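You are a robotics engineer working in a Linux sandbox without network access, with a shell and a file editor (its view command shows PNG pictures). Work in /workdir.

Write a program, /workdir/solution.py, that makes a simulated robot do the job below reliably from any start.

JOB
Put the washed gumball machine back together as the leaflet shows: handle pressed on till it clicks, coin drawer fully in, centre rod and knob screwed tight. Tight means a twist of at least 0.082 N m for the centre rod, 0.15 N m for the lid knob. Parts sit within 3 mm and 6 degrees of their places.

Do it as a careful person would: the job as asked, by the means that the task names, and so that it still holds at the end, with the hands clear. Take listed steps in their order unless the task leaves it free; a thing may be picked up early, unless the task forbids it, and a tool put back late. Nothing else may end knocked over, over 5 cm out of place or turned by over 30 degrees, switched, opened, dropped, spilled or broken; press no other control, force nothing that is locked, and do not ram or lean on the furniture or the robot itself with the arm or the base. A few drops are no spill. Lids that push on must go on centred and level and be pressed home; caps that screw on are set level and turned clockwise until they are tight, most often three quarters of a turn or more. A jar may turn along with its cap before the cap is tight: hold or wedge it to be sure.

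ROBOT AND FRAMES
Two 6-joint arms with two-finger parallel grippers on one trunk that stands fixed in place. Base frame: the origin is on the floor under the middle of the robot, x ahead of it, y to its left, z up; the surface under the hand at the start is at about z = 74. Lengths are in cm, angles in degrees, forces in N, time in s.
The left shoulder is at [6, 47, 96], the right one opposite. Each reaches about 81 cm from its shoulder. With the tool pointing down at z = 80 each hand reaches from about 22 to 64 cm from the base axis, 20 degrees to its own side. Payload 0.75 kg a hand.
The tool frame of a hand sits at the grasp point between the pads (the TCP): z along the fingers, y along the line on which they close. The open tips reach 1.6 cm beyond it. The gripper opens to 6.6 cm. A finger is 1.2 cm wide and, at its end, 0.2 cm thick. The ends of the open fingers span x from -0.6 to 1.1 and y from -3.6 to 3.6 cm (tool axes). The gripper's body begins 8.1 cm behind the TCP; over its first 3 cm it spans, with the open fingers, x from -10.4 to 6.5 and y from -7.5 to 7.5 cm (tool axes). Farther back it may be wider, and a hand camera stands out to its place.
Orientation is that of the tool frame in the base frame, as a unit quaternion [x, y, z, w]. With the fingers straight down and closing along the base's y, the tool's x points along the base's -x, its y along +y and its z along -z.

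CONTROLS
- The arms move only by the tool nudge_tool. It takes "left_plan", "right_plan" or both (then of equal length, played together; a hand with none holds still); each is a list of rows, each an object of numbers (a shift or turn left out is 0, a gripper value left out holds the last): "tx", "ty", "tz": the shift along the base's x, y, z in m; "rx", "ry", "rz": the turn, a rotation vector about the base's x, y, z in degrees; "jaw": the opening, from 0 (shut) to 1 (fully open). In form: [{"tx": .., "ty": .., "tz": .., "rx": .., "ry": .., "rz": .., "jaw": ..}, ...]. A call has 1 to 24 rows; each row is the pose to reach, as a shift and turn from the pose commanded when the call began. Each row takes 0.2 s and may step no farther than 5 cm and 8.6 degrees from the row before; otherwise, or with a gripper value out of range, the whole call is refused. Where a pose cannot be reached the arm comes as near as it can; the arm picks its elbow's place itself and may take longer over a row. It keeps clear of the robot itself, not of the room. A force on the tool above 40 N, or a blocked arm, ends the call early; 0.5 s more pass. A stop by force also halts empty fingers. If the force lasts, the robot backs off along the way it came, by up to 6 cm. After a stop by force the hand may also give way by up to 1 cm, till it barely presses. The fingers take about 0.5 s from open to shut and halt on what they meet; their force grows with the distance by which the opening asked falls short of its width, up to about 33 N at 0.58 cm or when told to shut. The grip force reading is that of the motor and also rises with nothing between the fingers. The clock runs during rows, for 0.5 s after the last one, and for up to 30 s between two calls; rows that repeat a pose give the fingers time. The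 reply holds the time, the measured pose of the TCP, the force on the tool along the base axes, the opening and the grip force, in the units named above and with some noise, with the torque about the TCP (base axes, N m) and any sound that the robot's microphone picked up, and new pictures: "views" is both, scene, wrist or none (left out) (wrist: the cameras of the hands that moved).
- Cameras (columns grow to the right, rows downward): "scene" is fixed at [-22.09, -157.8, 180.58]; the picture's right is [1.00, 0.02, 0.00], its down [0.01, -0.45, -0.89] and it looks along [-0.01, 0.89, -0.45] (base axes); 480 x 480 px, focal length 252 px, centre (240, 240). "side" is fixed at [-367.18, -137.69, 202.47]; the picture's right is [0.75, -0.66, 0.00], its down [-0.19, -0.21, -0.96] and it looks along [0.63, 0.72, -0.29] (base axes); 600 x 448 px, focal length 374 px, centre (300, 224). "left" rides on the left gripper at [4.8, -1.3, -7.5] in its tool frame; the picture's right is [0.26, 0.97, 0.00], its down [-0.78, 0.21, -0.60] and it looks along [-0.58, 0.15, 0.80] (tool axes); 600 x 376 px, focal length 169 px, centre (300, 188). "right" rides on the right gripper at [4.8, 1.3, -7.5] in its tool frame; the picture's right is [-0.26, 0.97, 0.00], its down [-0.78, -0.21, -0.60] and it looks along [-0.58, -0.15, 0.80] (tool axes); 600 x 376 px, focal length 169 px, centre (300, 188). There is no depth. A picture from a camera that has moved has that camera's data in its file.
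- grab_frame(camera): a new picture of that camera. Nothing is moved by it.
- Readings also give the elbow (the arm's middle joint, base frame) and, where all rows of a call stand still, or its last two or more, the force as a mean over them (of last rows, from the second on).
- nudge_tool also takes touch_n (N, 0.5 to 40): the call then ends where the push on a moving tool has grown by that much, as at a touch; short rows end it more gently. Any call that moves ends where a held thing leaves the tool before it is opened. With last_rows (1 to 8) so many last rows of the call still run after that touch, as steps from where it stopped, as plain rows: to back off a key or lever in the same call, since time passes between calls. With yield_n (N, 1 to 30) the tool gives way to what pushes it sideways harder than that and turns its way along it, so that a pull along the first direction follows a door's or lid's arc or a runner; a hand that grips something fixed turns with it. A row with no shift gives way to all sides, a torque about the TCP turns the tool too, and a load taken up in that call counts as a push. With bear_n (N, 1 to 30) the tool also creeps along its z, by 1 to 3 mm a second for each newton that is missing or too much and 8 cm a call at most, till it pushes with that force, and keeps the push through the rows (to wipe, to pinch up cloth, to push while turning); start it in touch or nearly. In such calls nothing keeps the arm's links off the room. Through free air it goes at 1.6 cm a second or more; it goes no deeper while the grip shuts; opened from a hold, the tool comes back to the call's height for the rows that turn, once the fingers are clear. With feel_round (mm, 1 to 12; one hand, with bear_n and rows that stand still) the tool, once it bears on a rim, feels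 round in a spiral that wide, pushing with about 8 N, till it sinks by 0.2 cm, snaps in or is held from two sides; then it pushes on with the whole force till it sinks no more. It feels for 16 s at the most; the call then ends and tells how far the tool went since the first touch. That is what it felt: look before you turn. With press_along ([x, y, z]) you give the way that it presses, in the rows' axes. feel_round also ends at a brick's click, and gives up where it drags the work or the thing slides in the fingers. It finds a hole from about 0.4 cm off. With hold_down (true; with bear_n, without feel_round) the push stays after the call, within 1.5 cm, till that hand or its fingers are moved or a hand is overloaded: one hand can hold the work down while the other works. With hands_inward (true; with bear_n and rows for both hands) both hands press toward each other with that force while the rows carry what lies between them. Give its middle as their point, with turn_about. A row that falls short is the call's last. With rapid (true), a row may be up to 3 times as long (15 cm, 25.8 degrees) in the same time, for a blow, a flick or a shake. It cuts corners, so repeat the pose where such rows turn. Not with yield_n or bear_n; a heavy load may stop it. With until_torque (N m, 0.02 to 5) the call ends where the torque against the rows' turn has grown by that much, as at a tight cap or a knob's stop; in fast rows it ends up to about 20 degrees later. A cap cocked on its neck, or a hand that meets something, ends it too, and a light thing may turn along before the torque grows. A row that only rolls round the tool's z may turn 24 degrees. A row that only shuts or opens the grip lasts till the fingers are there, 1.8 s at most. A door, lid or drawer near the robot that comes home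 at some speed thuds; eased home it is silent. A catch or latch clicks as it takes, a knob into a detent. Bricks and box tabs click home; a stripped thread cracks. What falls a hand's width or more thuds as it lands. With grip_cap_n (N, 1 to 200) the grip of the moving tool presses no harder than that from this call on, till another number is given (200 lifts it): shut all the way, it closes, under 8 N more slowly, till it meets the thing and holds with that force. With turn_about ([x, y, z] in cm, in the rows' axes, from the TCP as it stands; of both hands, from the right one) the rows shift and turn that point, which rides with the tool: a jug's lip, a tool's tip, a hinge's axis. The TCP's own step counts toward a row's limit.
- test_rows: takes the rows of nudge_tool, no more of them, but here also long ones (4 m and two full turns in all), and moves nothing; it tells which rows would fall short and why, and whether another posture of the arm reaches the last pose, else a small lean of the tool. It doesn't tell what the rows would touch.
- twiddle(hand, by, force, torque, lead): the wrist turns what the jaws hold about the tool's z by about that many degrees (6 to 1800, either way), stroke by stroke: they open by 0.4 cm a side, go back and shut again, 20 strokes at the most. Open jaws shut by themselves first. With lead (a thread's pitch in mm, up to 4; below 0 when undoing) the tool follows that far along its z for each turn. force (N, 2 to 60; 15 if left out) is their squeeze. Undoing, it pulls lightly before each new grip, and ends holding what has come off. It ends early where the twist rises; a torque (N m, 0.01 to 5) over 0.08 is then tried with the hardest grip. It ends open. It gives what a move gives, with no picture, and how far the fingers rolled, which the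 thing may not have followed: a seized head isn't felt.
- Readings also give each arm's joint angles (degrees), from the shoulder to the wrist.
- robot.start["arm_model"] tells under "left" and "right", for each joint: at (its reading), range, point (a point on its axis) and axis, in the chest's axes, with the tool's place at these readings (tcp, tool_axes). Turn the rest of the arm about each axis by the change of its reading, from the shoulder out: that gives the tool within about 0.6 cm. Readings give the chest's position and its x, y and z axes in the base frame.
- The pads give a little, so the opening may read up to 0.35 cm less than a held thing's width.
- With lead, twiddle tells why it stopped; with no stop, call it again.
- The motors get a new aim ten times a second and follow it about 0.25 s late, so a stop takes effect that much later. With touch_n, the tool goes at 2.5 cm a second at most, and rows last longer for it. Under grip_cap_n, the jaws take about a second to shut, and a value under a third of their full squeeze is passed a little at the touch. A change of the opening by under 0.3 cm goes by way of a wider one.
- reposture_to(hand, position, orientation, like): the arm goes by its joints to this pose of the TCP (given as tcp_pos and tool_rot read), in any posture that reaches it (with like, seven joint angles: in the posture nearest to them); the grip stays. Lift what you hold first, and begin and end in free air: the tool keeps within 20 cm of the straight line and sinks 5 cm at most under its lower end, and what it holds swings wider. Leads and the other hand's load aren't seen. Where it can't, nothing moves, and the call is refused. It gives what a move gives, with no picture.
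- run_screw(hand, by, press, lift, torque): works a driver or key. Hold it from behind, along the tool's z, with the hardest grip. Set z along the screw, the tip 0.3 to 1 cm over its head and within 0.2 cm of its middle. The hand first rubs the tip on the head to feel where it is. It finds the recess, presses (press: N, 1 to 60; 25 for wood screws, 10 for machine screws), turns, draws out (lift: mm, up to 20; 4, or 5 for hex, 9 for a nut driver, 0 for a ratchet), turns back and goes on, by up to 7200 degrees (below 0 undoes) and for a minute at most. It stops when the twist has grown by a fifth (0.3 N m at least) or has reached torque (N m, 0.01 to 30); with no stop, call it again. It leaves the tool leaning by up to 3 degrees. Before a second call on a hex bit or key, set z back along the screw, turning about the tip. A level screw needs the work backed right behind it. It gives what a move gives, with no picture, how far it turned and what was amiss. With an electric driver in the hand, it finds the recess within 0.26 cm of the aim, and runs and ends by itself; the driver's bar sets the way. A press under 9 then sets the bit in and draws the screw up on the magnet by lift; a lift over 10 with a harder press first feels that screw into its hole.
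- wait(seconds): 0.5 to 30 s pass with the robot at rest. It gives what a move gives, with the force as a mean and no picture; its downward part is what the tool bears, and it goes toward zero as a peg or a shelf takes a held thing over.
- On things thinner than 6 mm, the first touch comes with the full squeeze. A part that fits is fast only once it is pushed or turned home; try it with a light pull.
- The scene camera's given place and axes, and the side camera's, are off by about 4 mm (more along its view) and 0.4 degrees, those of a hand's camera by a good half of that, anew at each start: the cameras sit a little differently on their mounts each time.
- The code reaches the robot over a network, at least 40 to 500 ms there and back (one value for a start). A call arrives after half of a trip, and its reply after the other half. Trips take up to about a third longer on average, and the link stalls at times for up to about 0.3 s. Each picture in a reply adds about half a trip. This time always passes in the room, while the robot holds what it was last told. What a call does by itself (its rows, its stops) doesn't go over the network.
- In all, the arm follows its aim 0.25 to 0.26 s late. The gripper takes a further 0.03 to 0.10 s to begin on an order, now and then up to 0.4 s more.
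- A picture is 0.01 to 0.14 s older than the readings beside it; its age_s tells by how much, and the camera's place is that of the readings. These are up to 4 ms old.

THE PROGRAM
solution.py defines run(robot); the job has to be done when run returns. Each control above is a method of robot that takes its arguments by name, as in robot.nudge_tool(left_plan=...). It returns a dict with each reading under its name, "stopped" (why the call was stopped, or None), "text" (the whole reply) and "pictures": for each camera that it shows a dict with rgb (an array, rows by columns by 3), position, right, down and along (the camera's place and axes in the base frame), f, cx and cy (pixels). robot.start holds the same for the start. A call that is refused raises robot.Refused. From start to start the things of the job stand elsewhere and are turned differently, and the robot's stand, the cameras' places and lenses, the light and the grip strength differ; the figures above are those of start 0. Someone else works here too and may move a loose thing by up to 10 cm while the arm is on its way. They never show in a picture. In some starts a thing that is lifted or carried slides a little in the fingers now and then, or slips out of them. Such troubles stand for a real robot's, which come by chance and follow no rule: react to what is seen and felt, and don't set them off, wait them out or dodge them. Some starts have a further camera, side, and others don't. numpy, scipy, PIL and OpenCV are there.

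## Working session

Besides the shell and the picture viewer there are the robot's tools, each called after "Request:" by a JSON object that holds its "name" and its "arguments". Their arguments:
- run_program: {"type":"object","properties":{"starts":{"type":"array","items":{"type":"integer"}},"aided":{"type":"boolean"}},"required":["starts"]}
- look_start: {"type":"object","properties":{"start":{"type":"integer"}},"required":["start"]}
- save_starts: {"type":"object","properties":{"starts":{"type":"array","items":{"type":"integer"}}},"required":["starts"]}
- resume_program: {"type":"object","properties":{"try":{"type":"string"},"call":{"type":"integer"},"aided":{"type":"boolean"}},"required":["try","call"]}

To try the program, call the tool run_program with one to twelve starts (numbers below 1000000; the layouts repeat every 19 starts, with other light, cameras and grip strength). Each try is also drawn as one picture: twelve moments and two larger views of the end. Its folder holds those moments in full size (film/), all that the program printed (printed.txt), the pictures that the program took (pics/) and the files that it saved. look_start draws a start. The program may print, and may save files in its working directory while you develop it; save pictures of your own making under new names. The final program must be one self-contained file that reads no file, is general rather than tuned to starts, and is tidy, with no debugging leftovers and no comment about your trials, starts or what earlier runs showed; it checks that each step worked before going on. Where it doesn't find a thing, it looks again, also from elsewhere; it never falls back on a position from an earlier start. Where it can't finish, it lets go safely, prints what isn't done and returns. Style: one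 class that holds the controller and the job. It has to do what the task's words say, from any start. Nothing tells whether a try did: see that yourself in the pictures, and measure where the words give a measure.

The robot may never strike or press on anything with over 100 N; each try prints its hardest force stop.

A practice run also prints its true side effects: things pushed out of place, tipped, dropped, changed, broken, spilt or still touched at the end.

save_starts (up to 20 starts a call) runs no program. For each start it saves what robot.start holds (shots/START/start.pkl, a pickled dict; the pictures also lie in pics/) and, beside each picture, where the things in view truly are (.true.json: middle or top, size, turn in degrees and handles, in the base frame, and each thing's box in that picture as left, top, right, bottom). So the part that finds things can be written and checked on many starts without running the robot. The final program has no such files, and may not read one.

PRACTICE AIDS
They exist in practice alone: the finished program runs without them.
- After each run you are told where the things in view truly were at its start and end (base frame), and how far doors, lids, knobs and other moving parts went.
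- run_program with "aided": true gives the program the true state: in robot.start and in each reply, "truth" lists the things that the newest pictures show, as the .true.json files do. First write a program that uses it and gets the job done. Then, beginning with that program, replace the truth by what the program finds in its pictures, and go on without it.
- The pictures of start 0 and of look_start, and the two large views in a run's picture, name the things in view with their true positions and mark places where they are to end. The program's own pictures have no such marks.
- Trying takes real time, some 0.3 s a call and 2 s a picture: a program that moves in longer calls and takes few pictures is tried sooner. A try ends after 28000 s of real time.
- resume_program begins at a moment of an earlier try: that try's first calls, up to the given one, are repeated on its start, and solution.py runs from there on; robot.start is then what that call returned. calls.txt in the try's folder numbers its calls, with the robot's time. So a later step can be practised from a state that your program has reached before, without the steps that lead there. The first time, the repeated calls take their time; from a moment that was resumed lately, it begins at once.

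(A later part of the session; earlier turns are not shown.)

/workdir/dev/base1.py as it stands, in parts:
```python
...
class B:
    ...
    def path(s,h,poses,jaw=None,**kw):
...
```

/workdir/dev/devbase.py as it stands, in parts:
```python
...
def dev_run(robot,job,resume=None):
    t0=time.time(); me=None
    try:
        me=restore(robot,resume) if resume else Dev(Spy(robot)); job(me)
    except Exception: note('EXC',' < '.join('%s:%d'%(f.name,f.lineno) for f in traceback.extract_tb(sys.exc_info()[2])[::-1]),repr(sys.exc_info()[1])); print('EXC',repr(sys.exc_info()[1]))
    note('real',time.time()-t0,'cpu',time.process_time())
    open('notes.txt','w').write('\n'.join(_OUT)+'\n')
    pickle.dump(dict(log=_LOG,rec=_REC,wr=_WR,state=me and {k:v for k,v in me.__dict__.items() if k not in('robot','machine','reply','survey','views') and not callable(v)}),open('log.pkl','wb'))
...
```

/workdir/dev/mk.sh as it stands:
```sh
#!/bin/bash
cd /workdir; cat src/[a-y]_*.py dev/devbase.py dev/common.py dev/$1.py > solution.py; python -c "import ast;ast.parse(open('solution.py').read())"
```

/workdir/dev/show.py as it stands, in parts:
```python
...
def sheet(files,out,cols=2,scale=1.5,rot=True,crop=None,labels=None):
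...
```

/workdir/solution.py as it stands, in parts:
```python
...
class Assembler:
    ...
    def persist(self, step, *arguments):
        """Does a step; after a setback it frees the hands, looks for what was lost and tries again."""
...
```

Request:
{"name": "run_program", "arguments": {"starts": [125,107,108,109,110,111,112,113,114,115,116,117]}}

```text
start 125: the program ran to its end; ended at 1733 s after 832 calls; force stops 0; side effects: none; picture: runs/049_start125/film.png
truly, at the start (base frame, cm): gumball machine body middle [43.6, -10.3, 78.5], turned -146.0 degrees; coin drawer middle [64.4, -5.8, 75.3], turned 158.0 degrees; gumball chute middle [31.4, 8.8, 75.7], turned 72.0 degrees; coin plate middle [36.2, -30.3, 74.8], turned -11.0 degrees; dispensing wheel middle [48.2, 22.3, 75.0], turned 91.0 degrees; baffle plate middle [51.6, -32.0, 74.7], turned -150.0 degrees; globe ring middle [67.8, 43.6, 74.8], turned 154.0 degrees; gumball globe middle [63.6, 10.2, 79.0], turned 24.0 degrees; globe lid middle [37.2, 39.4, 75.1], turned 166.0 degrees; turning handle middle [37.8, 3.9, 75.2], turned -99.0 degrees; centre rod middle [58.0, -19.2, 81.9], turned -85.0 degrees; lid knob middle [70.0, -23.9, 74.9], turned -84.0 degrees; rod rest middle [58.0, -19.2, 75.5], turned -85.0 degrees
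truly, at the end (base frame, cm): gumball machine body middle [33.0, -7.3, 78.5], turned 61.0 degrees; coin drawer middle [34.6, -3.8, 75.9], turned 61.0 degrees; gumball chute middle [38.8, -10.5, 76.3], turned 61.0 degrees; coin plate middle [38.3, -10.2, 80.4], turned 61.0 degrees; dispensing wheel middle [32.7, -7.1, 81.2], turned -179.0 degrees; baffle plate middle [32.7, -7.0, 82.9], turned -119.0 degrees; globe ring middle [32.7, -7.1, 83.4], turned 96.0 degrees; gumball globe middle [32.6, -7.1, 88.3], turned -16.0 degrees; globe lid middle [32.6, -7.1, 93.7], turned -134.0 degrees; turning handle middle [39.2, -10.7, 79.5], turned -119.0 degrees; centre rod middle [32.7, -7.1, 88.6], turned 133.0 degrees; lid knob middle [32.7, -7.1, 95.8], turned -17.0 degrees
Setback: the chute is not where it was.

start 107: the program ran to its end; ended at 1246 s after 587 calls; force stops 0; side effects: none; picture: runs/049_start107/film.png
truly, at the start (base frame, cm): gumball machine body middle [63.7, -18.8, 78.5], turned 71.0 degrees; coin drawer middle [49.2, -54.8, 75.3], turned -15.0 degrees; gumball chute middle [45.8, -45.3, 75.7], turned 13.0 degrees; coin plate middle [45.2, -33.4, 74.8], turned 133.0 degrees; dispensing wheel middle [36.1, -1.0, 75.0], turned -7.0 degrees; globe ring middle [58.7, 23.5, 74.8], turned -169.0 degrees; gumball globe middle [57.3, 4.5, 79.0], turned 20.0 degrees; globe lid middle [34.7, 16.3, 75.1], turned 161.0 degrees; turning handle middle [38.5, -34.3, 75.2], turned -61.0 degrees; centre rod middle [59.3, -34.2, 81.9], turned -69.0 degrees; lid knob middle [31.8, -55.4, 74.9], turned -153.0 degrees
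truly, at the end (base frame, cm): gumball machine body middle [37.8, -14.0, 78.5], turned 13.0 degrees; coin drawer middle [41.5, -12.8, 75.9], turned 12.0 degrees; gumball chute middle [39.2, -20.5, 76.3], turned 12.0 degrees; coin plate middle [39.1, -19.9, 80.4], turned 13.0 degrees; dispensing wheel middle [37.7, -13.6, 81.2], turned 12.0 degrees; baffle plate middle [37.7, -13.7, 82.9], turned -167.0 degrees; globe ring middle [37.7, -13.6, 83.4], turned 103.0 degrees; gumball globe middle [37.7, -13.6, 88.3], turned 59.0 degrees; globe lid middle [37.7, -13.6, 93.7], turned 75.0 degrees; turning handle middle [39.3, -20.9, 79.5], turned 13.0 degrees; centre rod middle [37.7, -13.6, 88.6], turned 118.0 degrees; lid knob middle [37.7, -13.6, 95.8], turned -6.0 degrees; folded teal t-shirt middle [42.1, 44.0, 77.1], turned -89.0 degrees; folded teal t-shirt middle [42.0, 43.2, 75.0], turned -91.0 degrees

start 108: the program ran to its end; ended at 1655 s after 764 calls; force stops 0; side effects: none; picture: runs/049_start108/film.png
truly, at the start (base frame, cm): gumball machine body middle [46.5, -11.4, 78.5], turned -42.0 degrees; coin drawer middle [62.2, -24.7, 75.3], turned 6.0 degrees; gumball chute middle [66.1, -8.8, 75.7], turned -124.0 degrees; coin plate middle [37.8, -25.4, 74.8], turned 96.0 degrees; dispensing wheel middle [42.1, 6.1, 75.0], turned 112.0 degrees; baffle plate middle [73.5, -50.7, 74.7], turned 134.0 degrees; globe ring middle [63.8, 19.6, 74.8], turned 156.0 degrees; gumball globe middle [63.0, 3.0, 79.0], turned -90.0 degrees; globe lid middle [47.8, 23.6, 75.1], turned 36.0 degrees; turning handle middle [38.9, -46.4, 75.2], turned 29.0 degrees; centre rod middle [53.7, -40.7, 81.9], turned -88.0 degrees; lid knob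 middle [63.6, -33.8, 74.9], turned 118.0 degrees; rod rest middle [53.7, -40.7, 75.5], turned -88.0 degrees
truly, at the end (base frame, cm): gumball machine body middle [39.9, -9.1, 78.5], turned -109.0 degrees; coin drawer middle [39.0, -12.9, 75.9], turned -110.0 degrees; gumball chute middle [33.7, -6.9, 76.3], turned -109.0 degrees; coin plate middle [34.2, -7.1, 80.4], turned -109.0 degrees; dispensing wheel middle [40.3, -9.3, 81.2], turned 131.0 degrees; baffle plate middle [40.4, -9.2, 82.9], turned 71.0 degrees; globe ring middle [40.3, -9.2, 83.4], turned 122.0 degrees; gumball globe middle [40.3, -9.3, 88.3], turned -123.0 degrees; globe lid middle [40.3, -9.3, 93.7], turned 72.0 degrees; turning handle middle [33.3, -6.8, 79.5], turned 71.0 degrees; centre rod middle [40.3, -9.2, 88.6], turned 0.0 degrees; lid knob middle [40.3, -9.2, 95.8], turned 58.0 degrees; folded teal t-shirt middle [47.1, 49.0, 77.1], turned -89.0 degrees; folded teal t-shirt middle [47.0, 48.2, 75.0], turned -91.0 degrees

start 109: the program ran to its end; ended at 352 s after 163 calls; force stops 12, the hardest at 47 N; side effects: gum drawer is still touched; picture: runs/049_start109/film.png
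truly, at the start (base frame, cm): gumball machine body middle [42.5, -9.7, 78.5], turned 106.0 degrees; coin drawer middle [58.6, -7.6, 75.3], turned 9.0 degrees; gumball chute middle [32.0, 11.4, 75.7], turned -22.0 degrees; coin plate middle [50.3, -26.5, 74.8], turned -160.0 degrees; dispensing wheel middle [50.0, 19.3, 75.0], turned 120.0 degrees; baffle plate middle [37.5, -33.3, 74.7], turned -61.0 degrees; globe ring middle [68.6, 44.0, 74.8], turned -102.0 degrees; gumball globe middle [68.1, 16.6, 79.0], turned -152.0 degrees; globe lid middle [41.6, 39.9, 75.1], turned -49.0 degrees; turning handle middle [55.6, -18.2, 75.2], turned -178.0 degrees; centre rod middle [64.8, -18.2, 81.9], turned -89.0 degrees; lid knob middle [30.8, -13.9, 74.9], turned -38.0 degrees; rod rest middle [64.8, -18.2, 75.5], turned -89.0 degrees
truly, at the end (base frame, cm): gumball machine body middle [35.8, -5.9, 78.5], turned 42.0 degrees; coin drawer middle [51.4, -4.3, 90.2], turned 88.0 degrees; coin plate middle [50.3, -26.5, 74.8], turned -160.0 degrees; dispensing wheel middle [54.6, 8.3, 75.0], turned 121.0 degrees; baffle plate middle [37.5, -33.3, 74.7], turned -61.0 degrees; globe ring middle [68.6, 44.0, 74.8], turned -102.0 degrees; gumball globe middle [68.1, 16.6, 79.0], turned -152.0 degrees; globe lid middle [41.6, 39.9, 75.1], turned -49.0 degrees; turning handle middle [55.6, -18.2, 75.2], turned -178.0 degrees; centre rod middle [64.8, -18.2, 81.9], turned -89.0 degrees; rod rest middle [64.8, -18.2, 75.5], turned -89.0 degrees; leaflet middle [89.4, 1.0, 87.3], turned -94.0 degrees
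Setback: a short move lies out of reach.
Setback: a short move lies out of reach.
Setback: a short move lies out of reach.
Setback: a short move lies out of reach.
Setback: a short move lies out of reach.
Setback: a short move lies out of reach.
Setback: the left arm did not get where it was sent.
Setback: the left arm did not get where it was sent.
Not done: coin drawer, chute, coin plate, handle, dispensing wheel, baffle plate, centre rod, globe ring, globe, lid, lid knob
Setback: the left arm did not get where it was sent.

start 110: the program ran to its end; ended at 1584 s after 759 calls; force stops 0; side effects: none; picture: runs/049_start110/film.png
truly, at the start (base frame, cm): gumball machine body middle [52.9, -18.4, 78.5], turned -155.0 degrees; coin drawer middle [30.1, -13.0, 75.3], turned -170.0 degrees; gumball chute middle [32.3, -2.3, 75.7], turned -51.0 degrees; coin plate middle [38.7, -31.1, 74.8], turned 74.0 degrees; dispensing wheel middle [44.1, 16.6, 75.0], turned -127.0 degrees; baffle plate middle [53.5, -45.5, 74.7], turned -38.0 degrees; globe ring middle [60.3, 18.7, 74.8], turned -107.0 degrees; gumball globe middle [51.4, -1.0, 79.0], turned 96.0 degrees; globe lid middle [33.5, 30.7, 75.1], turned -164.0 degrees; turning handle middle [32.2, -25.5, 75.2], turned 93.0 degrees; centre rod middle [56.2, -31.0, 81.9], turned -88.0 degrees; lid knob middle [34.5, -20.6, 74.9], turned -96.0 degrees; rod rest middle [56.2, -31.0, 75.5], turned -88.0 degrees
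truly, at the end (base frame, cm): gumball machine body middle [30.5, -7.9, 78.5], turned -123.0 degrees; dispensing wheel middle [30.8, -8.1, 81.2], turned -122.0 degrees; baffle plate middle [30.8, -8.1, 82.9], turned 57.0 degrees; globe ring middle [30.8, -8.2, 83.4], turned -146.0 degrees; gumball globe middle [30.8, -8.2, 88.3], turned 88.0 degrees; globe lid middle [30.8, -8.2, 93.7], turned -88.0 degrees; centre rod middle [30.8, -8.1, 88.6], turned 7.0 degrees; lid knob middle [30.8, -8.1, 95.8], turned 153.0 degrees; folded teal t-shirt middle [37.1, 54.0, 77.1], turned -89.0 degrees; folded teal t-shirt middle [37.0, 53.2, 75.0], turned -91.0 degrees

start 111: the program ran to its end; ended at 1538 s after 767 calls; force stops 0; side effects: none; picture: runs/049_start111/film.png
truly, at the start (base frame, cm): gumball machine body middle [33.0, 9.8, 78.5], turned -84.0 degrees; coin drawer middle [30.4, -12.0, 75.3], turned 14.0 degrees; gumball chute middle [39.8, -2.9, 75.7], turned -123.0 degrees; coin plate middle [43.8, -17.2, 74.8], turned 163.0 degrees; dispensing wheel middle [49.7, 10.9, 75.0], turned -177.0 degrees; baffle plate middle [48.9, -38.3, 74.7], turned -88.0 degrees; globe ring middle [51.0, 40.5, 74.8], turned -109.0 degrees; gumball globe middle [64.4, 9.8, 79.0], turned -171.0 degrees; globe lid middle [49.8, 26.4, 75.1], turned 174.0 degrees; turning handle middle [39.0, -10.5, 75.2], turned 52.0 degrees; centre rod middle [43.3, -25.8, 81.9], turned -95.0 degrees; lid knob middle [35.8, -33.3, 74.9], turned 73.0 degrees; rod rest middle [43.3, -25.8, 75.5], turned -95.0 degrees
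truly, at the end (base frame, cm): gumball machine body middle [28.9, 8.6, 78.5], turned 19.0 degrees; coin plate middle [30.8, 2.9, 80.4], turned 19.0 degrees; globe ring middle [28.8, 9.0, 83.4], turned -170.0 degrees; gumball globe middle [28.9, 8.9, 88.3], turned -152.0 degrees; globe lid middle [28.8, 8.9, 93.7], turned 134.0 degrees; turning handle middle [31.2, 1.9, 79.5], turned -161.0 degrees; lid knob middle [28.7, 9.0, 95.8], turned -31.0 degrees; folded teal t-shirt middle [37.1, 64.0, 77.1], turned -89.0 degrees

start 112: the program ran to its end; ended at 1745 s after 776 calls; force stops 2, the hardest at 40 N; side effects: none; picture: runs/049_start112/film.png
truly, at the start (base frame, cm): gumball machine body middle [67.2, -11.8, 78.5], turned 47.0 degrees; coin drawer middle [61.9, -47.8, 75.3], turned 180.0 degrees; gumball chute middle [52.5, -19.6, 75.7], turned 118.0 degrees; coin plate middle [34.3, -26.5, 74.8], turned -156.0 degrees; dispensing wheel middle [46.8, 5.7, 75.0], turned 75.0 degrees; baffle plate middle [48.0, -34.2, 74.7], turned 24.0 degrees; globe ring middle [54.1, 28.2, 74.8], turned 111.0 degrees; gumball globe middle [61.9, 8.9, 79.0], turned -103.0 degrees; globe lid middle [35.8, 22.0, 75.1], turned -46.0 degrees; turning handle middle [45.9, -18.3, 75.2], turned 36.0 degrees; centre rod middle [61.2, -35.0, 81.9], turned -72.0 degrees; lid knob middle [32.9, -4.6, 74.9], turned 26.0 degrees
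truly, at the end (base frame, cm): gumball machine body middle [44.3, -8.5, 78.5], turned -112.0 degrees; coin drawer middle [43.3, -12.2, 75.9], turned -112.0 degrees; gumball chute middle [38.2, -5.9, 76.3], turned -112.0 degrees; coin plate middle [38.8, -6.2, 80.4], turned -112.0 degrees; dispensing wheel middle [44.7, -8.7, 81.2], turned 9.0 degrees; baffle plate middle [44.7, -8.6, 82.9], turned 68.0 degrees; globe ring middle [44.8, -8.7, 83.4], turned 19.0 degrees; gumball globe middle [44.8, -8.7, 88.3], turned -134.0 degrees; globe lid middle [44.8, -8.7, 93.7], turned 26.0 degrees; turning handle middle [37.8, -5.8, 79.5], turned 68.0 degrees; centre rod middle [44.7, -8.6, 88.6], turned 95.0 degrees; lid knob middle [44.7, -8.6, 95.8], turned 40.0 degrees; folded teal t-shirt middle [42.1, 54.0, 77.1], turned -89.0 degrees; folded teal t-shirt middle [42.0, 53.2, 75.0], turned -91.0 degrees
Setback: the coin drawer slipped out of the fingers.
Setback: something has been moved.

start 113: the program ran to its end; ended at 1526 s after 733 calls; force stops 0; side effects: none; picture: runs/049_start113/film.png
truly, at the start (base frame, cm): gumball machine body middle [63.0, -9.7, 78.5], turned 97.0 degrees; coin drawer middle [49.4, -14.4, 75.3], turned -62.0 degrees; gumball chute middle [65.8, 35.5, 75.7], turned 163.0 degrees; coin plate middle [40.8, -18.8, 74.8], turned -93.0 degrees; dispensing wheel middle [39.3, 12.2, 75.0], turned -115.0 degrees; baffle plate middle [61.5, -40.8, 74.7], turned -27.0 degrees; globe ring middle [50.6, 37.8, 74.8], turned -37.0 degrees; gumball globe middle [60.3, 12.3, 79.0], turned -16.0 degrees; globe lid middle [34.3, 32.3, 75.1], turned -179.0 degrees; turning handle middle [37.0, -36.6, 75.2], turned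 102.0 degrees; centre rod middle [52.8, -26.7, 81.9], turned -114.0 degrees; lid knob middle [47.1, 0.6, 74.9], turned 131.0 degrees; rod rest middle [52.8, -26.7, 75.5], turned -114.0 degrees
truly, at the end (base frame, cm): gumball machine body middle [33.7, -7.6, 78.5], turned 42.0 degrees; coin drawer middle [36.4, -4.5, 75.9], turned 42.0 degrees; gumball chute middle [38.2, -12.4, 76.3], turned 42.0 degrees; coin plate middle [37.8, -12.0, 80.4], turned 42.0 degrees; dispensing wheel middle [33.4, -7.3, 81.2], turned -77.0 degrees; baffle plate middle [33.4, -7.3, 82.9], turned 42.0 degrees; globe ring middle [33.5, -7.2, 83.4], turned -136.0 degrees; gumball globe middle [33.5, -7.2, 88.3], turned -56.0 degrees; globe lid middle [33.5, -7.2, 93.7], turned 49.0 degrees; turning handle middle [38.5, -12.8, 79.5], turned -138.0 degrees; centre rod middle [33.4, -7.3, 88.6], turned 61.0 degrees; lid knob middle [33.4, -7.3, 95.8], turned 53.0 degrees

start 114: the program ran to its end; ended at 1172 s after 419 calls; force stops 6, the hardest at 40 N; side effects: none; picture: runs/049_start114/film.png
truly, at the start (base frame, cm): gumball machine body middle [43.9, -4.8, 78.5], turned -8.0 degrees; coin drawer middle [36.2, -29.2, 75.3], turned -167.0 degrees; gumball chute middle [62.3, 0.1, 75.7], turned 102.0 degrees; coin plate middle [45.8, -16.7, 74.8], turned -74.0 degrees; dispensing wheel middle [36.5, 14.1, 75.0], turned -152.0 degrees; baffle plate middle [61.0, -30.3, 74.7], turned 98.0 degrees; globe ring middle [58.9, 29.9, 74.8], turned 136.0 degrees; gumball globe middle [55.9, 14.1, 79.0], turned 1.0 degrees; globe lid middle [37.7, 40.3, 75.1], turned 162.0 degrees; turning handle middle [62.7, -18.0, 75.2], turned 129.0 degrees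; centre rod middle [47.3, -26.9, 81.9], turned -68.0 degrees; rod rest middle [47.3, -26.9, 75.5], turned -68.0 degrees
truly, at the end (base frame, cm): gumball machine body middle [43.9, -4.8, 78.5], turned -8.0 degrees; coin drawer middle [36.2, -29.2, 75.3], turned -167.0 degrees; gumball chute middle [62.3, 0.1, 75.7], turned 102.0 degrees; coin plate middle [45.8, -16.7, 74.8], turned -74.0 degrees; dispensing wheel middle [36.5, 14.1, 75.0], turned -152.0 degrees; baffle plate middle [61.0, -30.3, 74.7], turned 98.0 degrees; globe ring middle [58.9, 29.9, 74.8], turned 136.0 degrees; gumball globe middle [55.9, 14.1, 79.0], turned 1.0 degrees; globe lid middle [37.7, 40.3, 75.1], turned 162.0 degrees; turning handle middle [62.7, -18.0, 75.2], turned 129.0 degrees; centre rod middle [47.3, -26.9, 81.9], turned -68.0 degrees; lid knob middle [53.7, -7.2, 74.9], turned 40.0 degrees; folded teal t-shirt middle [42.1, 64.0, 77.1], turned -89.0 degrees
Setback: the right arm did not get where it was sent.
Setback: the rod rest is nowhere to be seen.
Setback: the rod rest is nowhere to be seen.
Setback: the rod rest is nowhere to be seen.
Setback: the right arm did not get where it was sent.
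Setback: the rod rest is nowhere to be seen.
Setback: the rod rest is nowhere to be seen.
Setback: the rod rest is nowhere to be seen.
Not done: coin drawer, chute, coin plate, handle, dispensing wheel, baffle plate, centre rod, globe ring, globe, lid, lid knob

start 115: the program ran to its end; ended at 1337 s after 658 calls; force stops 0; side effects: none; picture: runs/049_start115/film.png
truly, at the start (base frame, cm): gumball machine body middle [40.5, 5.6, 78.5], turned -139.0 degrees; coin drawer middle [43.8, -11.2, 75.3], turned -169.0 degrees; gumball chute middle [55.4, 6.7, 75.7], turned 26.0 degrees; coin plate middle [29.6, -19.0, 74.8], turned 173.0 degrees; dispensing wheel middle [30.7, 28.6, 75.0], turned 9.0 degrees; baffle plate middle [52.1, -28.1, 74.7], turned 128.0 degrees; globe ring middle [59.6, 44.6, 74.8], turned -105.0 degrees; gumball globe middle [60.3, 19.7, 79.0], turned -74.0 degrees; globe lid middle [44.7, 28.4, 75.1], turned -75.0 degrees; turning handle middle [36.1, -14.9, 75.2], turned 62.0 degrees; centre rod middle [62.7, -7.6, 81.9], turned -98.0 degrees; lid knob middle [35.2, -34.6, 74.9], turned 117.0 degrees; rod rest middle [62.7, -7.6, 75.5], turned -98.0 degrees
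truly, at the end (base frame, cm): gumball machine body middle [34.2, -3.6, 78.5], turned 25.0 degrees; coin drawer middle [38.1, -1.4, 75.9], turned 24.0 degrees; gumball chute middle [36.9, -9.6, 76.3], turned 24.0 degrees; coin plate middle [36.7, -9.0, 80.4], turned 25.0 degrees; dispensing wheel middle [33.9, -3.2, 81.2], turned 145.0 degrees; baffle plate middle [34.0, -3.2, 82.9], turned -155.0 degrees; globe ring middle [33.9, -3.3, 83.4], turned 176.0 degrees; gumball globe middle [33.9, -3.3, 88.3], turned -108.0 degrees; globe lid middle [33.9, -3.2, 93.7], turned 149.0 degrees; turning handle middle [37.1, -10.0, 79.5], turned -155.0 degrees; centre rod middle [34.0, -3.2, 88.6], turned -22.0 degrees; lid knob middle [34.0, -3.2, 95.8], turned -98.0 degrees

start 116: the program ran to its end; ended at 1610 s after 800 calls; force stops 0; side effects: none; picture: runs/049_start116/film.png
truly, at the start (base frame, cm): gumball machine body middle [52.5, -7.6, 78.5], turned 176.0 degrees; coin drawer middle [34.9, -23.4, 75.3], turned -155.0 degrees; gumball chute middle [42.8, 4.5, 75.7], turned 168.0 degrees; coin plate middle [51.6, -34.2, 74.8], turned -101.0 degrees; dispensing wheel middle [38.4, 18.4, 75.0], turned -48.0 degrees; baffle plate middle [65.7, -37.3, 74.7], turned -76.0 degrees; globe ring middle [70.0, 36.7, 74.8], turned -174.0 degrees; gumball globe middle [57.0, 18.3, 79.0], turned 69.0 degrees; globe lid middle [47.9, 40.5, 75.1], turned 68.0 degrees; turning handle middle [44.8, 9.3, 75.2], turned -10.0 degrees; centre rod middle [53.4, -20.3, 81.9], turned -102.0 degrees; lid knob middle [37.5, -5.5, 74.9], turned -42.0 degrees; rod rest middle [53.4, -20.3, 75.5], turned -102.0 degrees
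truly, at the end (base frame, cm): gumball machine body middle [35.1, -5.8, 78.5], turned -131.0 degrees; dispensing wheel middle [35.3, -6.1, 81.2], turned -132.0 degrees; baffle plate middle [35.4, -6.1, 82.9], turned 49.0 degrees; globe ring middle [35.3, -6.1, 83.4], turned 115.0 degrees; gumball globe middle [35.3, -6.1, 88.3], turned 52.0 degrees; globe lid middle [35.4, -6.1, 93.7], turned 105.0 degrees; centre rod middle [35.4, -6.1, 88.6], turned 42.0 degrees; lid knob middle [35.4, -6.1, 95.8], turned -11.0 degrees; folded teal t-shirt middle [42.1, 64.0, 77.1], turned -89.0 degrees
Setback: the chute slipped out of the fingers.
Setback: the chute slipped out of the fingers.
Setback: something has been moved.

start 117: the program ran to its end; ended at 1518 s after 765 calls; force stops 0; side effects: none; picture: runs/049_start117/film.png
truly, at the start (base frame, cm): gumball machine body middle [58.3, -2.9, 78.5], turned 112.0 degrees; coin drawer middle [28.8, -11.1, 75.3], turned -115.0 degrees; gumball chute middle [45.0, 11.4, 75.7], turned -28.0 degrees; coin plate middle [28.5, 6.0, 74.8], turned 90.0 degrees; dispensing wheel middle [33.1, 16.6, 75.0], turned 86.0 degrees; baffle plate middle [49.2, -32.0, 74.7], turned 53.0 degrees; globe ring middle [60.1, 39.3, 74.8], turned 108.0 degrees; gumball globe middle [58.5, 16.1, 79.0], turned 136.0 degrees; globe lid middle [35.2, 34.7, 75.1], turned -46.0 degrees; turning handle middle [37.1, -13.6, 75.2], turned -69.0 degrees; centre rod middle [47.2, -18.8, 81.9], turned -100.0 degrees; lid knob middle [34.3, -26.8, 74.9], turned -132.0 degrees; rod rest middle [47.2, -18.8, 75.5], turned -100.0 degrees
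truly, at the end (base frame, cm): gumball machine body middle [34.1, -8.0, 78.5], turned 157.0 degrees; coin drawer middle [30.3, -6.8, 75.9], turned 157.0 degrees; coin plate middle [36.5, -2.5, 80.4], turned 157.0 degrees; dispensing wheel middle [34.0, -8.4, 81.2], turned 157.0 degrees; baffle plate middle [33.9, -8.3, 82.9], turned 157.0 degrees; globe ring middle [34.0, -8.4, 83.4], turned 5.0 degrees; gumball globe middle [34.0, -8.5, 88.3], turned 143.0 degrees; globe lid middle [34.0, -8.4, 93.7], turned 11.0 degrees; turning handle middle [36.9, -1.6, 79.5], turned -23.0 degrees; centre rod middle [33.9, -8.4, 88.6], turned 68.0 degrees; lid knob middle [33.9, -8.4, 95.8], turned -12.0 degrees
```

```bash
cd /workdir; ls runs/049_start114/pics | head -8; cat runs/049_start114/pics/$(ls runs/049_start114/pics | grep json | sed -n 6p) | cut -c1-600; python - <<'E'
import sys,glob,cv2
sys.path.insert(0,'/workdir/dev'); from show import sheet
F=sorted(glob.glob('/workdir/runs/049_start114/pics/*.png')); print(len(F)); F=[f for f in F if 'left' in f or 'right' in f]
sheet([cv2.resize(cv2.imread(f),None,fx=.75,fy=.75,interpolation=cv2.INTER_AREA) for f in F[:16]],'/tmp/a.png',4,1,False); print([f[-14:] for f in F[:16]])
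E
```

```text
000_left.json
000_left.png
000_right.json
000_right.png
000_scene.json
000_scene.png
000_side.json
000_side.png
{"position": [65.66, -26.64, 104.6], "right": [0.2689, -0.9451, -0.1858], "down": [-0.8877, -0.318, 0.333], "along": [-0.3738, 0.0753, -0.9245], "f": 169.1, "cx": 300.0, "cy": 188.0, "age_s": 0.033}
154
['s/000_left.png', '/000_right.png', '/006_right.png', '/011_right.png', '/015_right.png', '/019_right.png', '/023_right.png', '/026_right.png', 's/030_left.png', 's/033_left.png', 's/037_left.png', 's/040_left.png', 's/042_left.png', 's/045_left.png', '/049_right.png', '/052_right.png']
```

View /tmp/a.png

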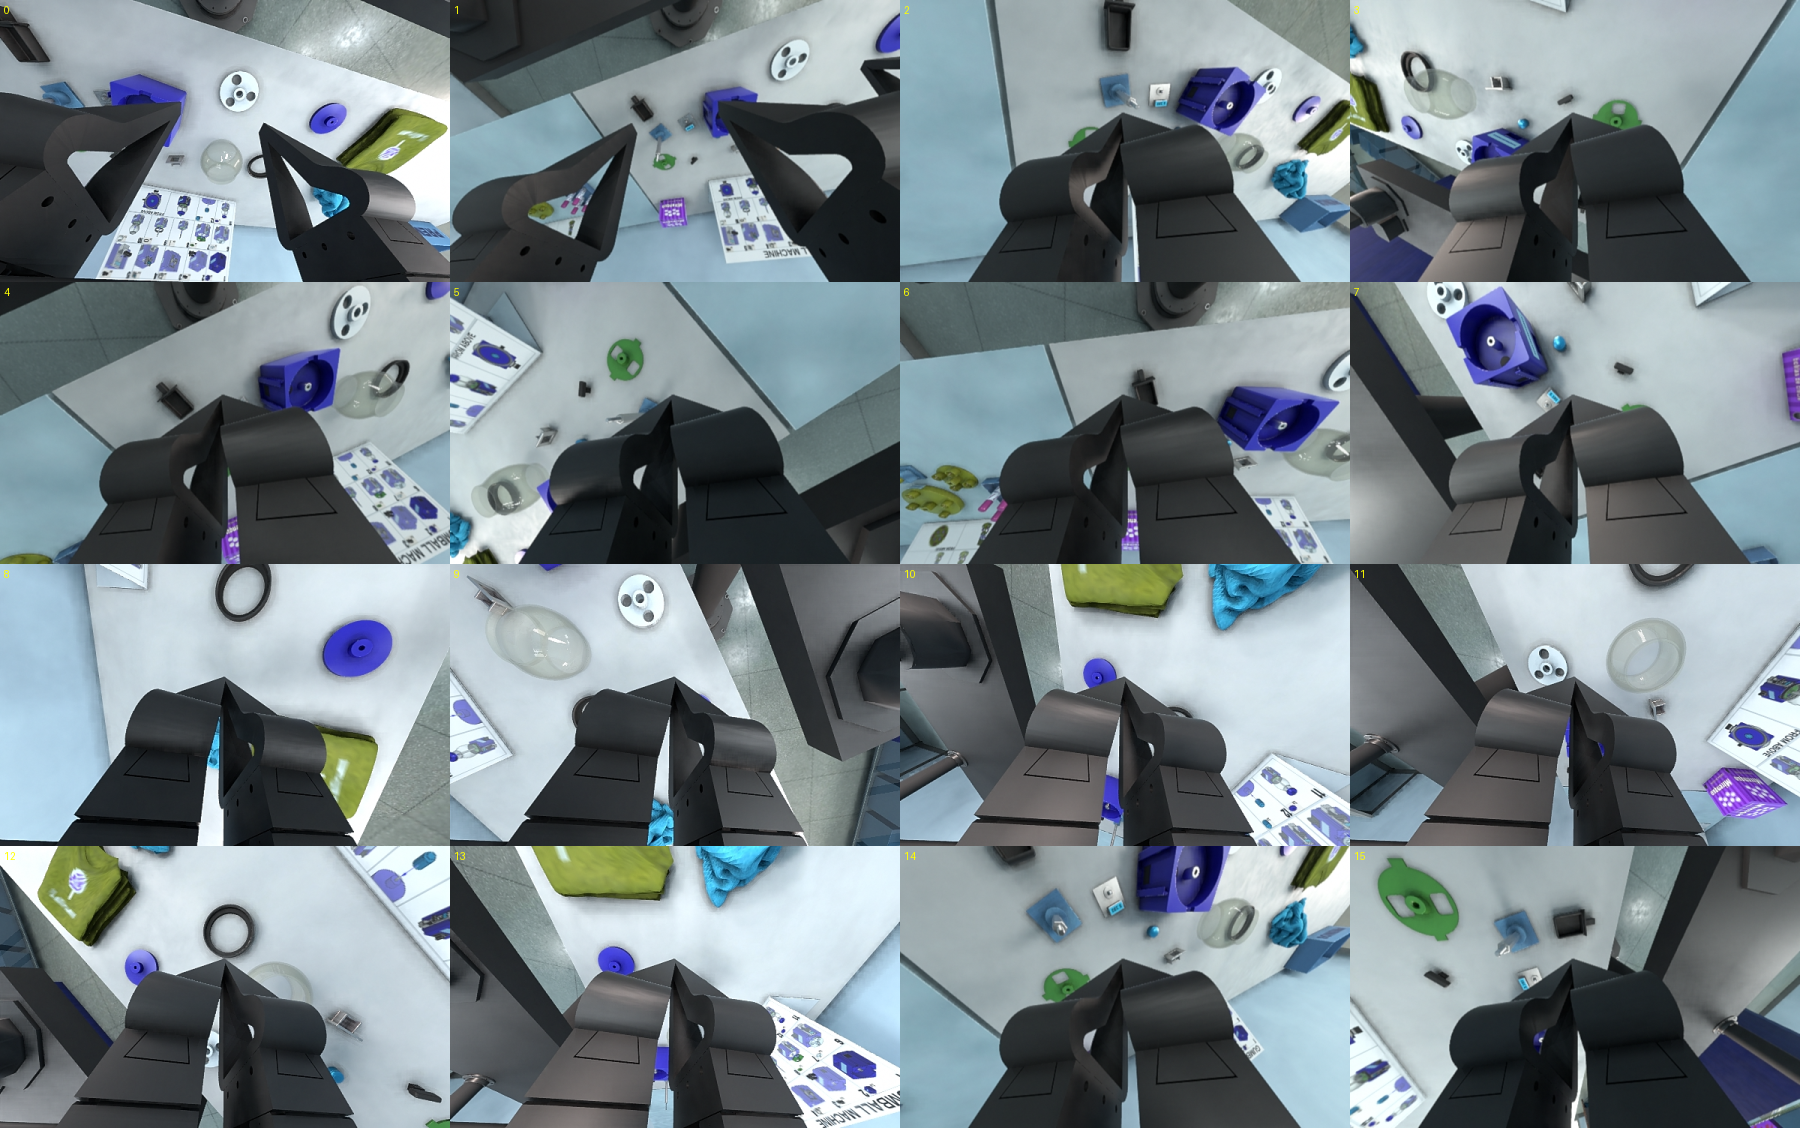

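View /workdir/runs/049_start109/film.png

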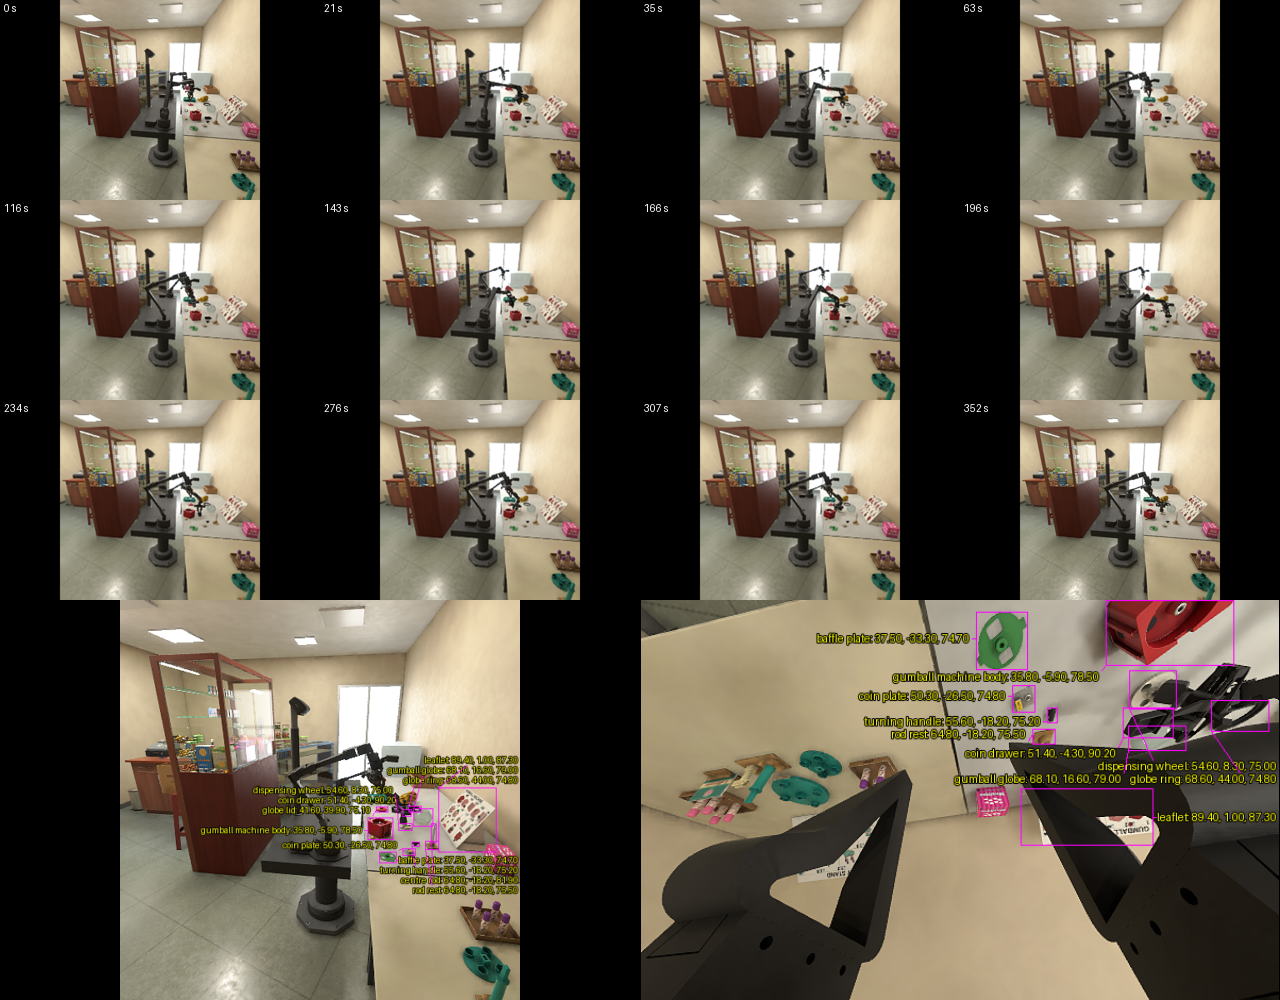

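```bash
cd /workdir; cp solution.py final_049.py; cat > dev/xs.py <<'E'
def job(me):
    n=[0]; rep=me.report
    def report(t):
        rep(t); n[0]+=1
        if n[0]>(0 if not hasattr(me,'table_room') or 'rest' in me.lost else 7): raise KeyError('enough')
    me.report=report
    me.persist(me.survey); me.persist(me.map_table)
    for arm in reversed(me.arms.values()): me.persist(me.calibrate,arm)
    me.persist(me.install,'drawer',[])
def run(robot): dev_run(robot,job)
E
dev/mk.sh xs; grep -n "LOOKS = " -B22 -A22 src/e_vision.py | cut -c1-170
```

```text
173-
174-def clearness(view, camera, places):
175-    """How well a camera with this pose would show each place: from 0 (hidden, far or at a slant) to 1."""
176-    points = carry(inverse(camera), places)
177-    free = (look_up(view.mask, pixels(view, points), cv2.INTER_NEAREST) == 0) & (points[..., 2] > 5)
178-    return free * np.clip((58 - norm(points)) / 28, 0, 1) * (camera[..., 2:3, 3] - TABLE) / norm(points)
179-
180-
181-# ---------------------------------------------------------------- the table from above
182-# Maps have one value for each cell of the table. A tint is a colour's brightness, redness and blueness beside the table's.
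183-
184-CELL = 0.5
185-CELLS = np.stack(np.meshgrid(np.arange(10, 92, CELL), np.arange(-76, 76, CELL), [TABLE], indexing='ij'), -1)[:, :, 0]
186-WORK_AREA = (np.abs(CELLS[..., 0] - 50) < 30) & (np.abs(CELLS[..., 1]) < 66)
187-
188-
189-def look(tint, tolerance, height, radius, hole=0.0):
190-    """How a part looks from above: a disc of this tint at this height."""
191-    return SimpleNamespace(tint=np.array(tint), tolerance=np.array(tolerance), height=height, radius=radius, hole=hole)
192-
193-
194-RED, BLACK, CHROME = ((-0.85, 0.95, 0.05), (0.9, 0.5, 0.15)), ((-1.6, 0, 0), (0.7, 0.15, 0.15)), ((-0.7, 0, 0), (0.45, 0.1, 0.1))
195:LOOKS = dict(body=look(*RED, 6, 6.5), lid=look(*RED, 1, 4.5), baffle=look((-0.75, -0.6, -0.5), (0.6, 0.3, 0.25), 0.3, 4.6),
196-             ring=look(*BLACK, 1, 5.6, 4), wheel=look((0.17, 0.012, -0.04), (0.15, 0.04, 0.022), 1, 4.6),
197-             rest=look((-0.55, 0.2, -0.33), (0.4, 0.08, 0.1), 0.7, 3.2), drawer=look(*BLACK, 1.5, 3),
198-             globe=look((-0.1, -0.045, -0.012), (0.3, 0.025, 0.03), 4.5, 6), plate=look((-0.5, 0.15, -0.8), (0.8, 0.25, 0.6), 1.6, 1.2),
199-             knob=look((-0.6, 0.25, -0.9), (0.8, 0.25, 0.45), 1, 1.3), chute=look(*CHROME, 1.2, 2.2),
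200-             handle=look((-1.3, 0, 0), (0.65, 0.15, 0.15), 1.6, 1.3), rod=look(*CHROME, 0.8, 7))
201-
202-
203-def tints(view, camera):
204-    """The picture's tints; the table's own colour is taken from its middle, and its brightness locally."""
205-    colours = np.log(view.image + 8)
206-    tint = np.dstack([colours.mean(2), colours[..., 0] - colours[..., 1], colours[..., 2] - colours[..., 1]])
207-    middle = CELLS[(np.abs(CELLS[..., 0] - 52) < 20) & (np.abs(CELLS[..., 1] - 3) < 40)][::3]
208-    samples = look_up(tint, pixels(view, carry(inverse(camera), middle)))[clearness(view, camera, middle) > 0]
209-    if len(samples) < 50:
210-        return np.full_like(tint, np.nan)
211-    typical = samples[::len(samples) // 50 or 1]
212-    alike = (np.abs(samples - typical[:, None]) < (0.3, 0.02, 0.02)).all(-1)
213-    tint -= np.median(samples[alike[alike.sum(1).argmax()]], 0)
214-    table = ((np.abs(tint) < (0.45, 0.025, 0.025)).all(-1) & (view.mask == 0)).astype(np.float32)
215-    tint[..., 0] -= cv2.blur(tint[..., 0] * table, (91, 91)) / (cv2.blur(table, (91, 91)) + 0.02)
216-    return tint
217-
```

Request:
{"name": "run_program", "arguments": {"starts": [114,109], "aided": true}}

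```text
start 114: the program ran to its end; ended at 258 s after 82 calls; force stops 0; side effects: none; picture: runs/050_start114/film.png
truly, at the start (base frame, cm): gumball machine body middle [43.9, -4.8, 78.5], turned -8.0 degrees; coin drawer middle [36.2, -29.2, 75.3], turned -167.0 degrees; gumball chute middle [62.3, 0.1, 75.7], turned 102.0 degrees; coin plate middle [45.8, -16.7, 74.8], turned -74.0 degrees; dispensing wheel middle [36.5, 14.1, 75.0], turned -152.0 degrees; baffle plate middle [61.0, -30.3, 74.7], turned 98.0 degrees; globe ring middle [58.9, 29.9, 74.8], turned 136.0 degrees; gumball globe middle [55.9, 14.1, 79.0], turned 1.0 degrees; globe lid middle [37.7, 40.3, 75.1], turned 162.0 degrees; turning handle middle [62.7, -18.0, 75.2], turned 129.0 degrees; centre rod middle [47.3, -26.9, 81.9], turned -68.0 degrees; rod rest middle [47.3, -26.9, 75.5], turned -68.0 degrees
truly, at the end (base frame, cm): gumball machine body middle [43.9, -4.8, 78.5], turned -8.0 degrees; gumball chute middle [62.3, 0.1, 75.7], turned 102.0 degrees; dispensing wheel middle [36.5, 14.1, 75.0], turned -152.0 degrees; baffle plate middle [61.0, -30.3, 74.7], turned 98.0 degrees; globe ring middle [58.9, 29.9, 74.8], turned 136.0 degrees; gumball globe middle [55.9, 14.1, 79.0], turned 1.0 degrees; globe lid middle [37.7, 40.3, 75.1], turned 162.0 degrees; turning handle middle [62.7, -18.0, 75.2], turned 129.0 degrees; lid knob middle [53.7, -7.2, 74.9], turned 40.0 degrees; leaflet middle [90.6, 5.3, 87.3], turned -97.0 degrees; gumball refill box middle [92.0, -36.0, 79.0], turned -98.0 degrees; folded teal t-shirt middle [42.1, 64.0, 77.1], turned -89.0 degrees
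T257 the rod rest is nowhere to be seen
EXC KeyError('enough')

start 109: the program ran to its end; ended at 316 s after 136 calls; force stops 0; side effects: none; picture: runs/050_start109/film.png
truly, at the start (base frame, cm): gumball machine body middle [42.5, -9.7, 78.5], turned 106.0 degrees; coin drawer middle [58.6, -7.6, 75.3], turned 9.0 degrees; gumball chute middle [32.0, 11.4, 75.7], turned -22.0 degrees; coin plate middle [50.3, -26.5, 74.8], turned -160.0 degrees; dispensing wheel middle [50.0, 19.3, 75.0], turned 120.0 degrees; baffle plate middle [37.5, -33.3, 74.7], turned -61.0 degrees; globe ring middle [68.6, 44.0, 74.8], turned -102.0 degrees; gumball globe middle [68.1, 16.6, 79.0], turned -152.0 degrees; globe lid middle [41.6, 39.9, 75.1], turned -49.0 degrees; turning handle middle [55.6, -18.2, 75.2], turned -178.0 degrees; centre rod middle [64.8, -18.2, 81.9], turned -89.0 degrees; lid knob middle [30.8, -13.9, 74.9], turned -38.0 degrees; rod rest middle [64.8, -18.2, 75.5], turned -89.0 degrees
truly, at the end (base frame, cm): gumball machine body middle [35.0, -4.2, 78.5], turned 48.0 degrees; coin drawer middle [37.3, -1.1, 75.9], turned 48.0 degrees; gumball chute middle [32.0, 11.4, 75.7], turned -22.0 degrees; coin plate middle [50.3, -26.5, 74.8], turned -160.0 degrees; dispensing wheel middle [50.0, 19.3, 75.0], turned 120.0 degrees; baffle plate middle [37.5, -33.3, 74.7], turned -61.0 degrees; globe ring middle [68.6, 44.0, 74.8], turned -102.0 degrees; gumball globe middle [68.1, 16.6, 79.0], turned -152.0 degrees; globe lid middle [41.6, 39.9, 75.1], turned -49.0 degrees; turning handle middle [55.6, -18.2, 75.2], turned -178.0 degrees; centre rod middle [64.8, -18.2, 81.9], turned -89.0 degrees; rod rest middle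 [64.8, -18.2, 75.5], turned -89.0 degrees
```

```bash
cd /workdir; grep -v -E "head pan|   fit |offset" runs/050_start114/notes.txt | cut -c1-170 | head -30;  grep -v -E "head pan|   fit |offset" runs/050_start109/notes.txt | cut -c1-170 | head -40
```

```text
[84 c33 p12]   identify rest False [ 0.03  0.01 -0.07  0.    0.   90.53]
[84 c33 p12] FIND rest
[124 c36 p13]   identify rest False
[130 c38 p14]   identify rest False
[133 c40 p15]   identify rest False
[139 c42 p16]   identify rest False
[145 c44 p17]   identify rest False
[153 c47 p18]   identify rest False
[163 c50 p19]   identify rest False
[171 c53 p20]   identify rest False
[179 c56 p21]   identify rest False
[185 c58 p22]   identify rest False
[193 c61 p23]   identify rest False
[204 c64 p24]   identify rest False
[209 c66 p25]   identify rest False
[213 c68 p26]   identify rest False
[224 c71 p27]   identify rest False
[232 c74 p28]   identify rest False
[244 c78 p29]   identify rest False
[257 c82 p30]   identify rest False
[257 c82 p30] TROUBLE the rod rest is nowhere to be seen find < find < persist
[257 c82 p30] EXC report:2670 < persist:2517 < job:2672 < dev_run:2654 KeyError('enough')
[257 c82 p30] real 178.97 cpu 57.69
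[150 c49 p18] INSTALL drawer
[150 c49 p18] DRAG right [33.5 -3.5] 60.27 0.24
[150 c49 p18]   take body right lean 0.00 cost 0.24
[167 c56 p20]     gap 0.68 of 0.70
[186 c67 p24]   now [34.14 -4.17] 47.01
[186 c67 p24]    truth body [35.1, -4.2, 78.5] yaw 48.00 tilt 0 [74.0, 83.0]
[186 c67 p24] MOVE drawer 8.80 [50.13 -4.39] up [0. 0. 1.]
[186 c67 p24]   take drawer right lean 20.00 cost 8.80
[214 c79 p26]     gap 3.90 of 3.96
[240 c91 p29]    truth drawer [50.7, -4.1, 75.3] yaw 115.00 tilt 0 [74.0, 76.7]
[240 c91 p29]   take drawer left lean 30.00 cost 3.26
[258 c99 p31]     gap 1.10 of 1.12
[260 c101 p32]   fetched drawer hold [ 0.03  0.02  0.09  0.25 -0.3  -0.18]
[316 c136 p40]   inspected drawer [-0.02  0.04 -0.04  1.04  0.53 -0.15]
[316 c136 p40]       TRUE drawer in body [ 3.84 -0.03  1.9 ] yaw 0.00 tilt 0 body [35.0, -4.2, 78.5] 48.00 0
[316 c136 p40] DONE drawer
[316 c136 p40] real 242.04 cpu 62.46
```

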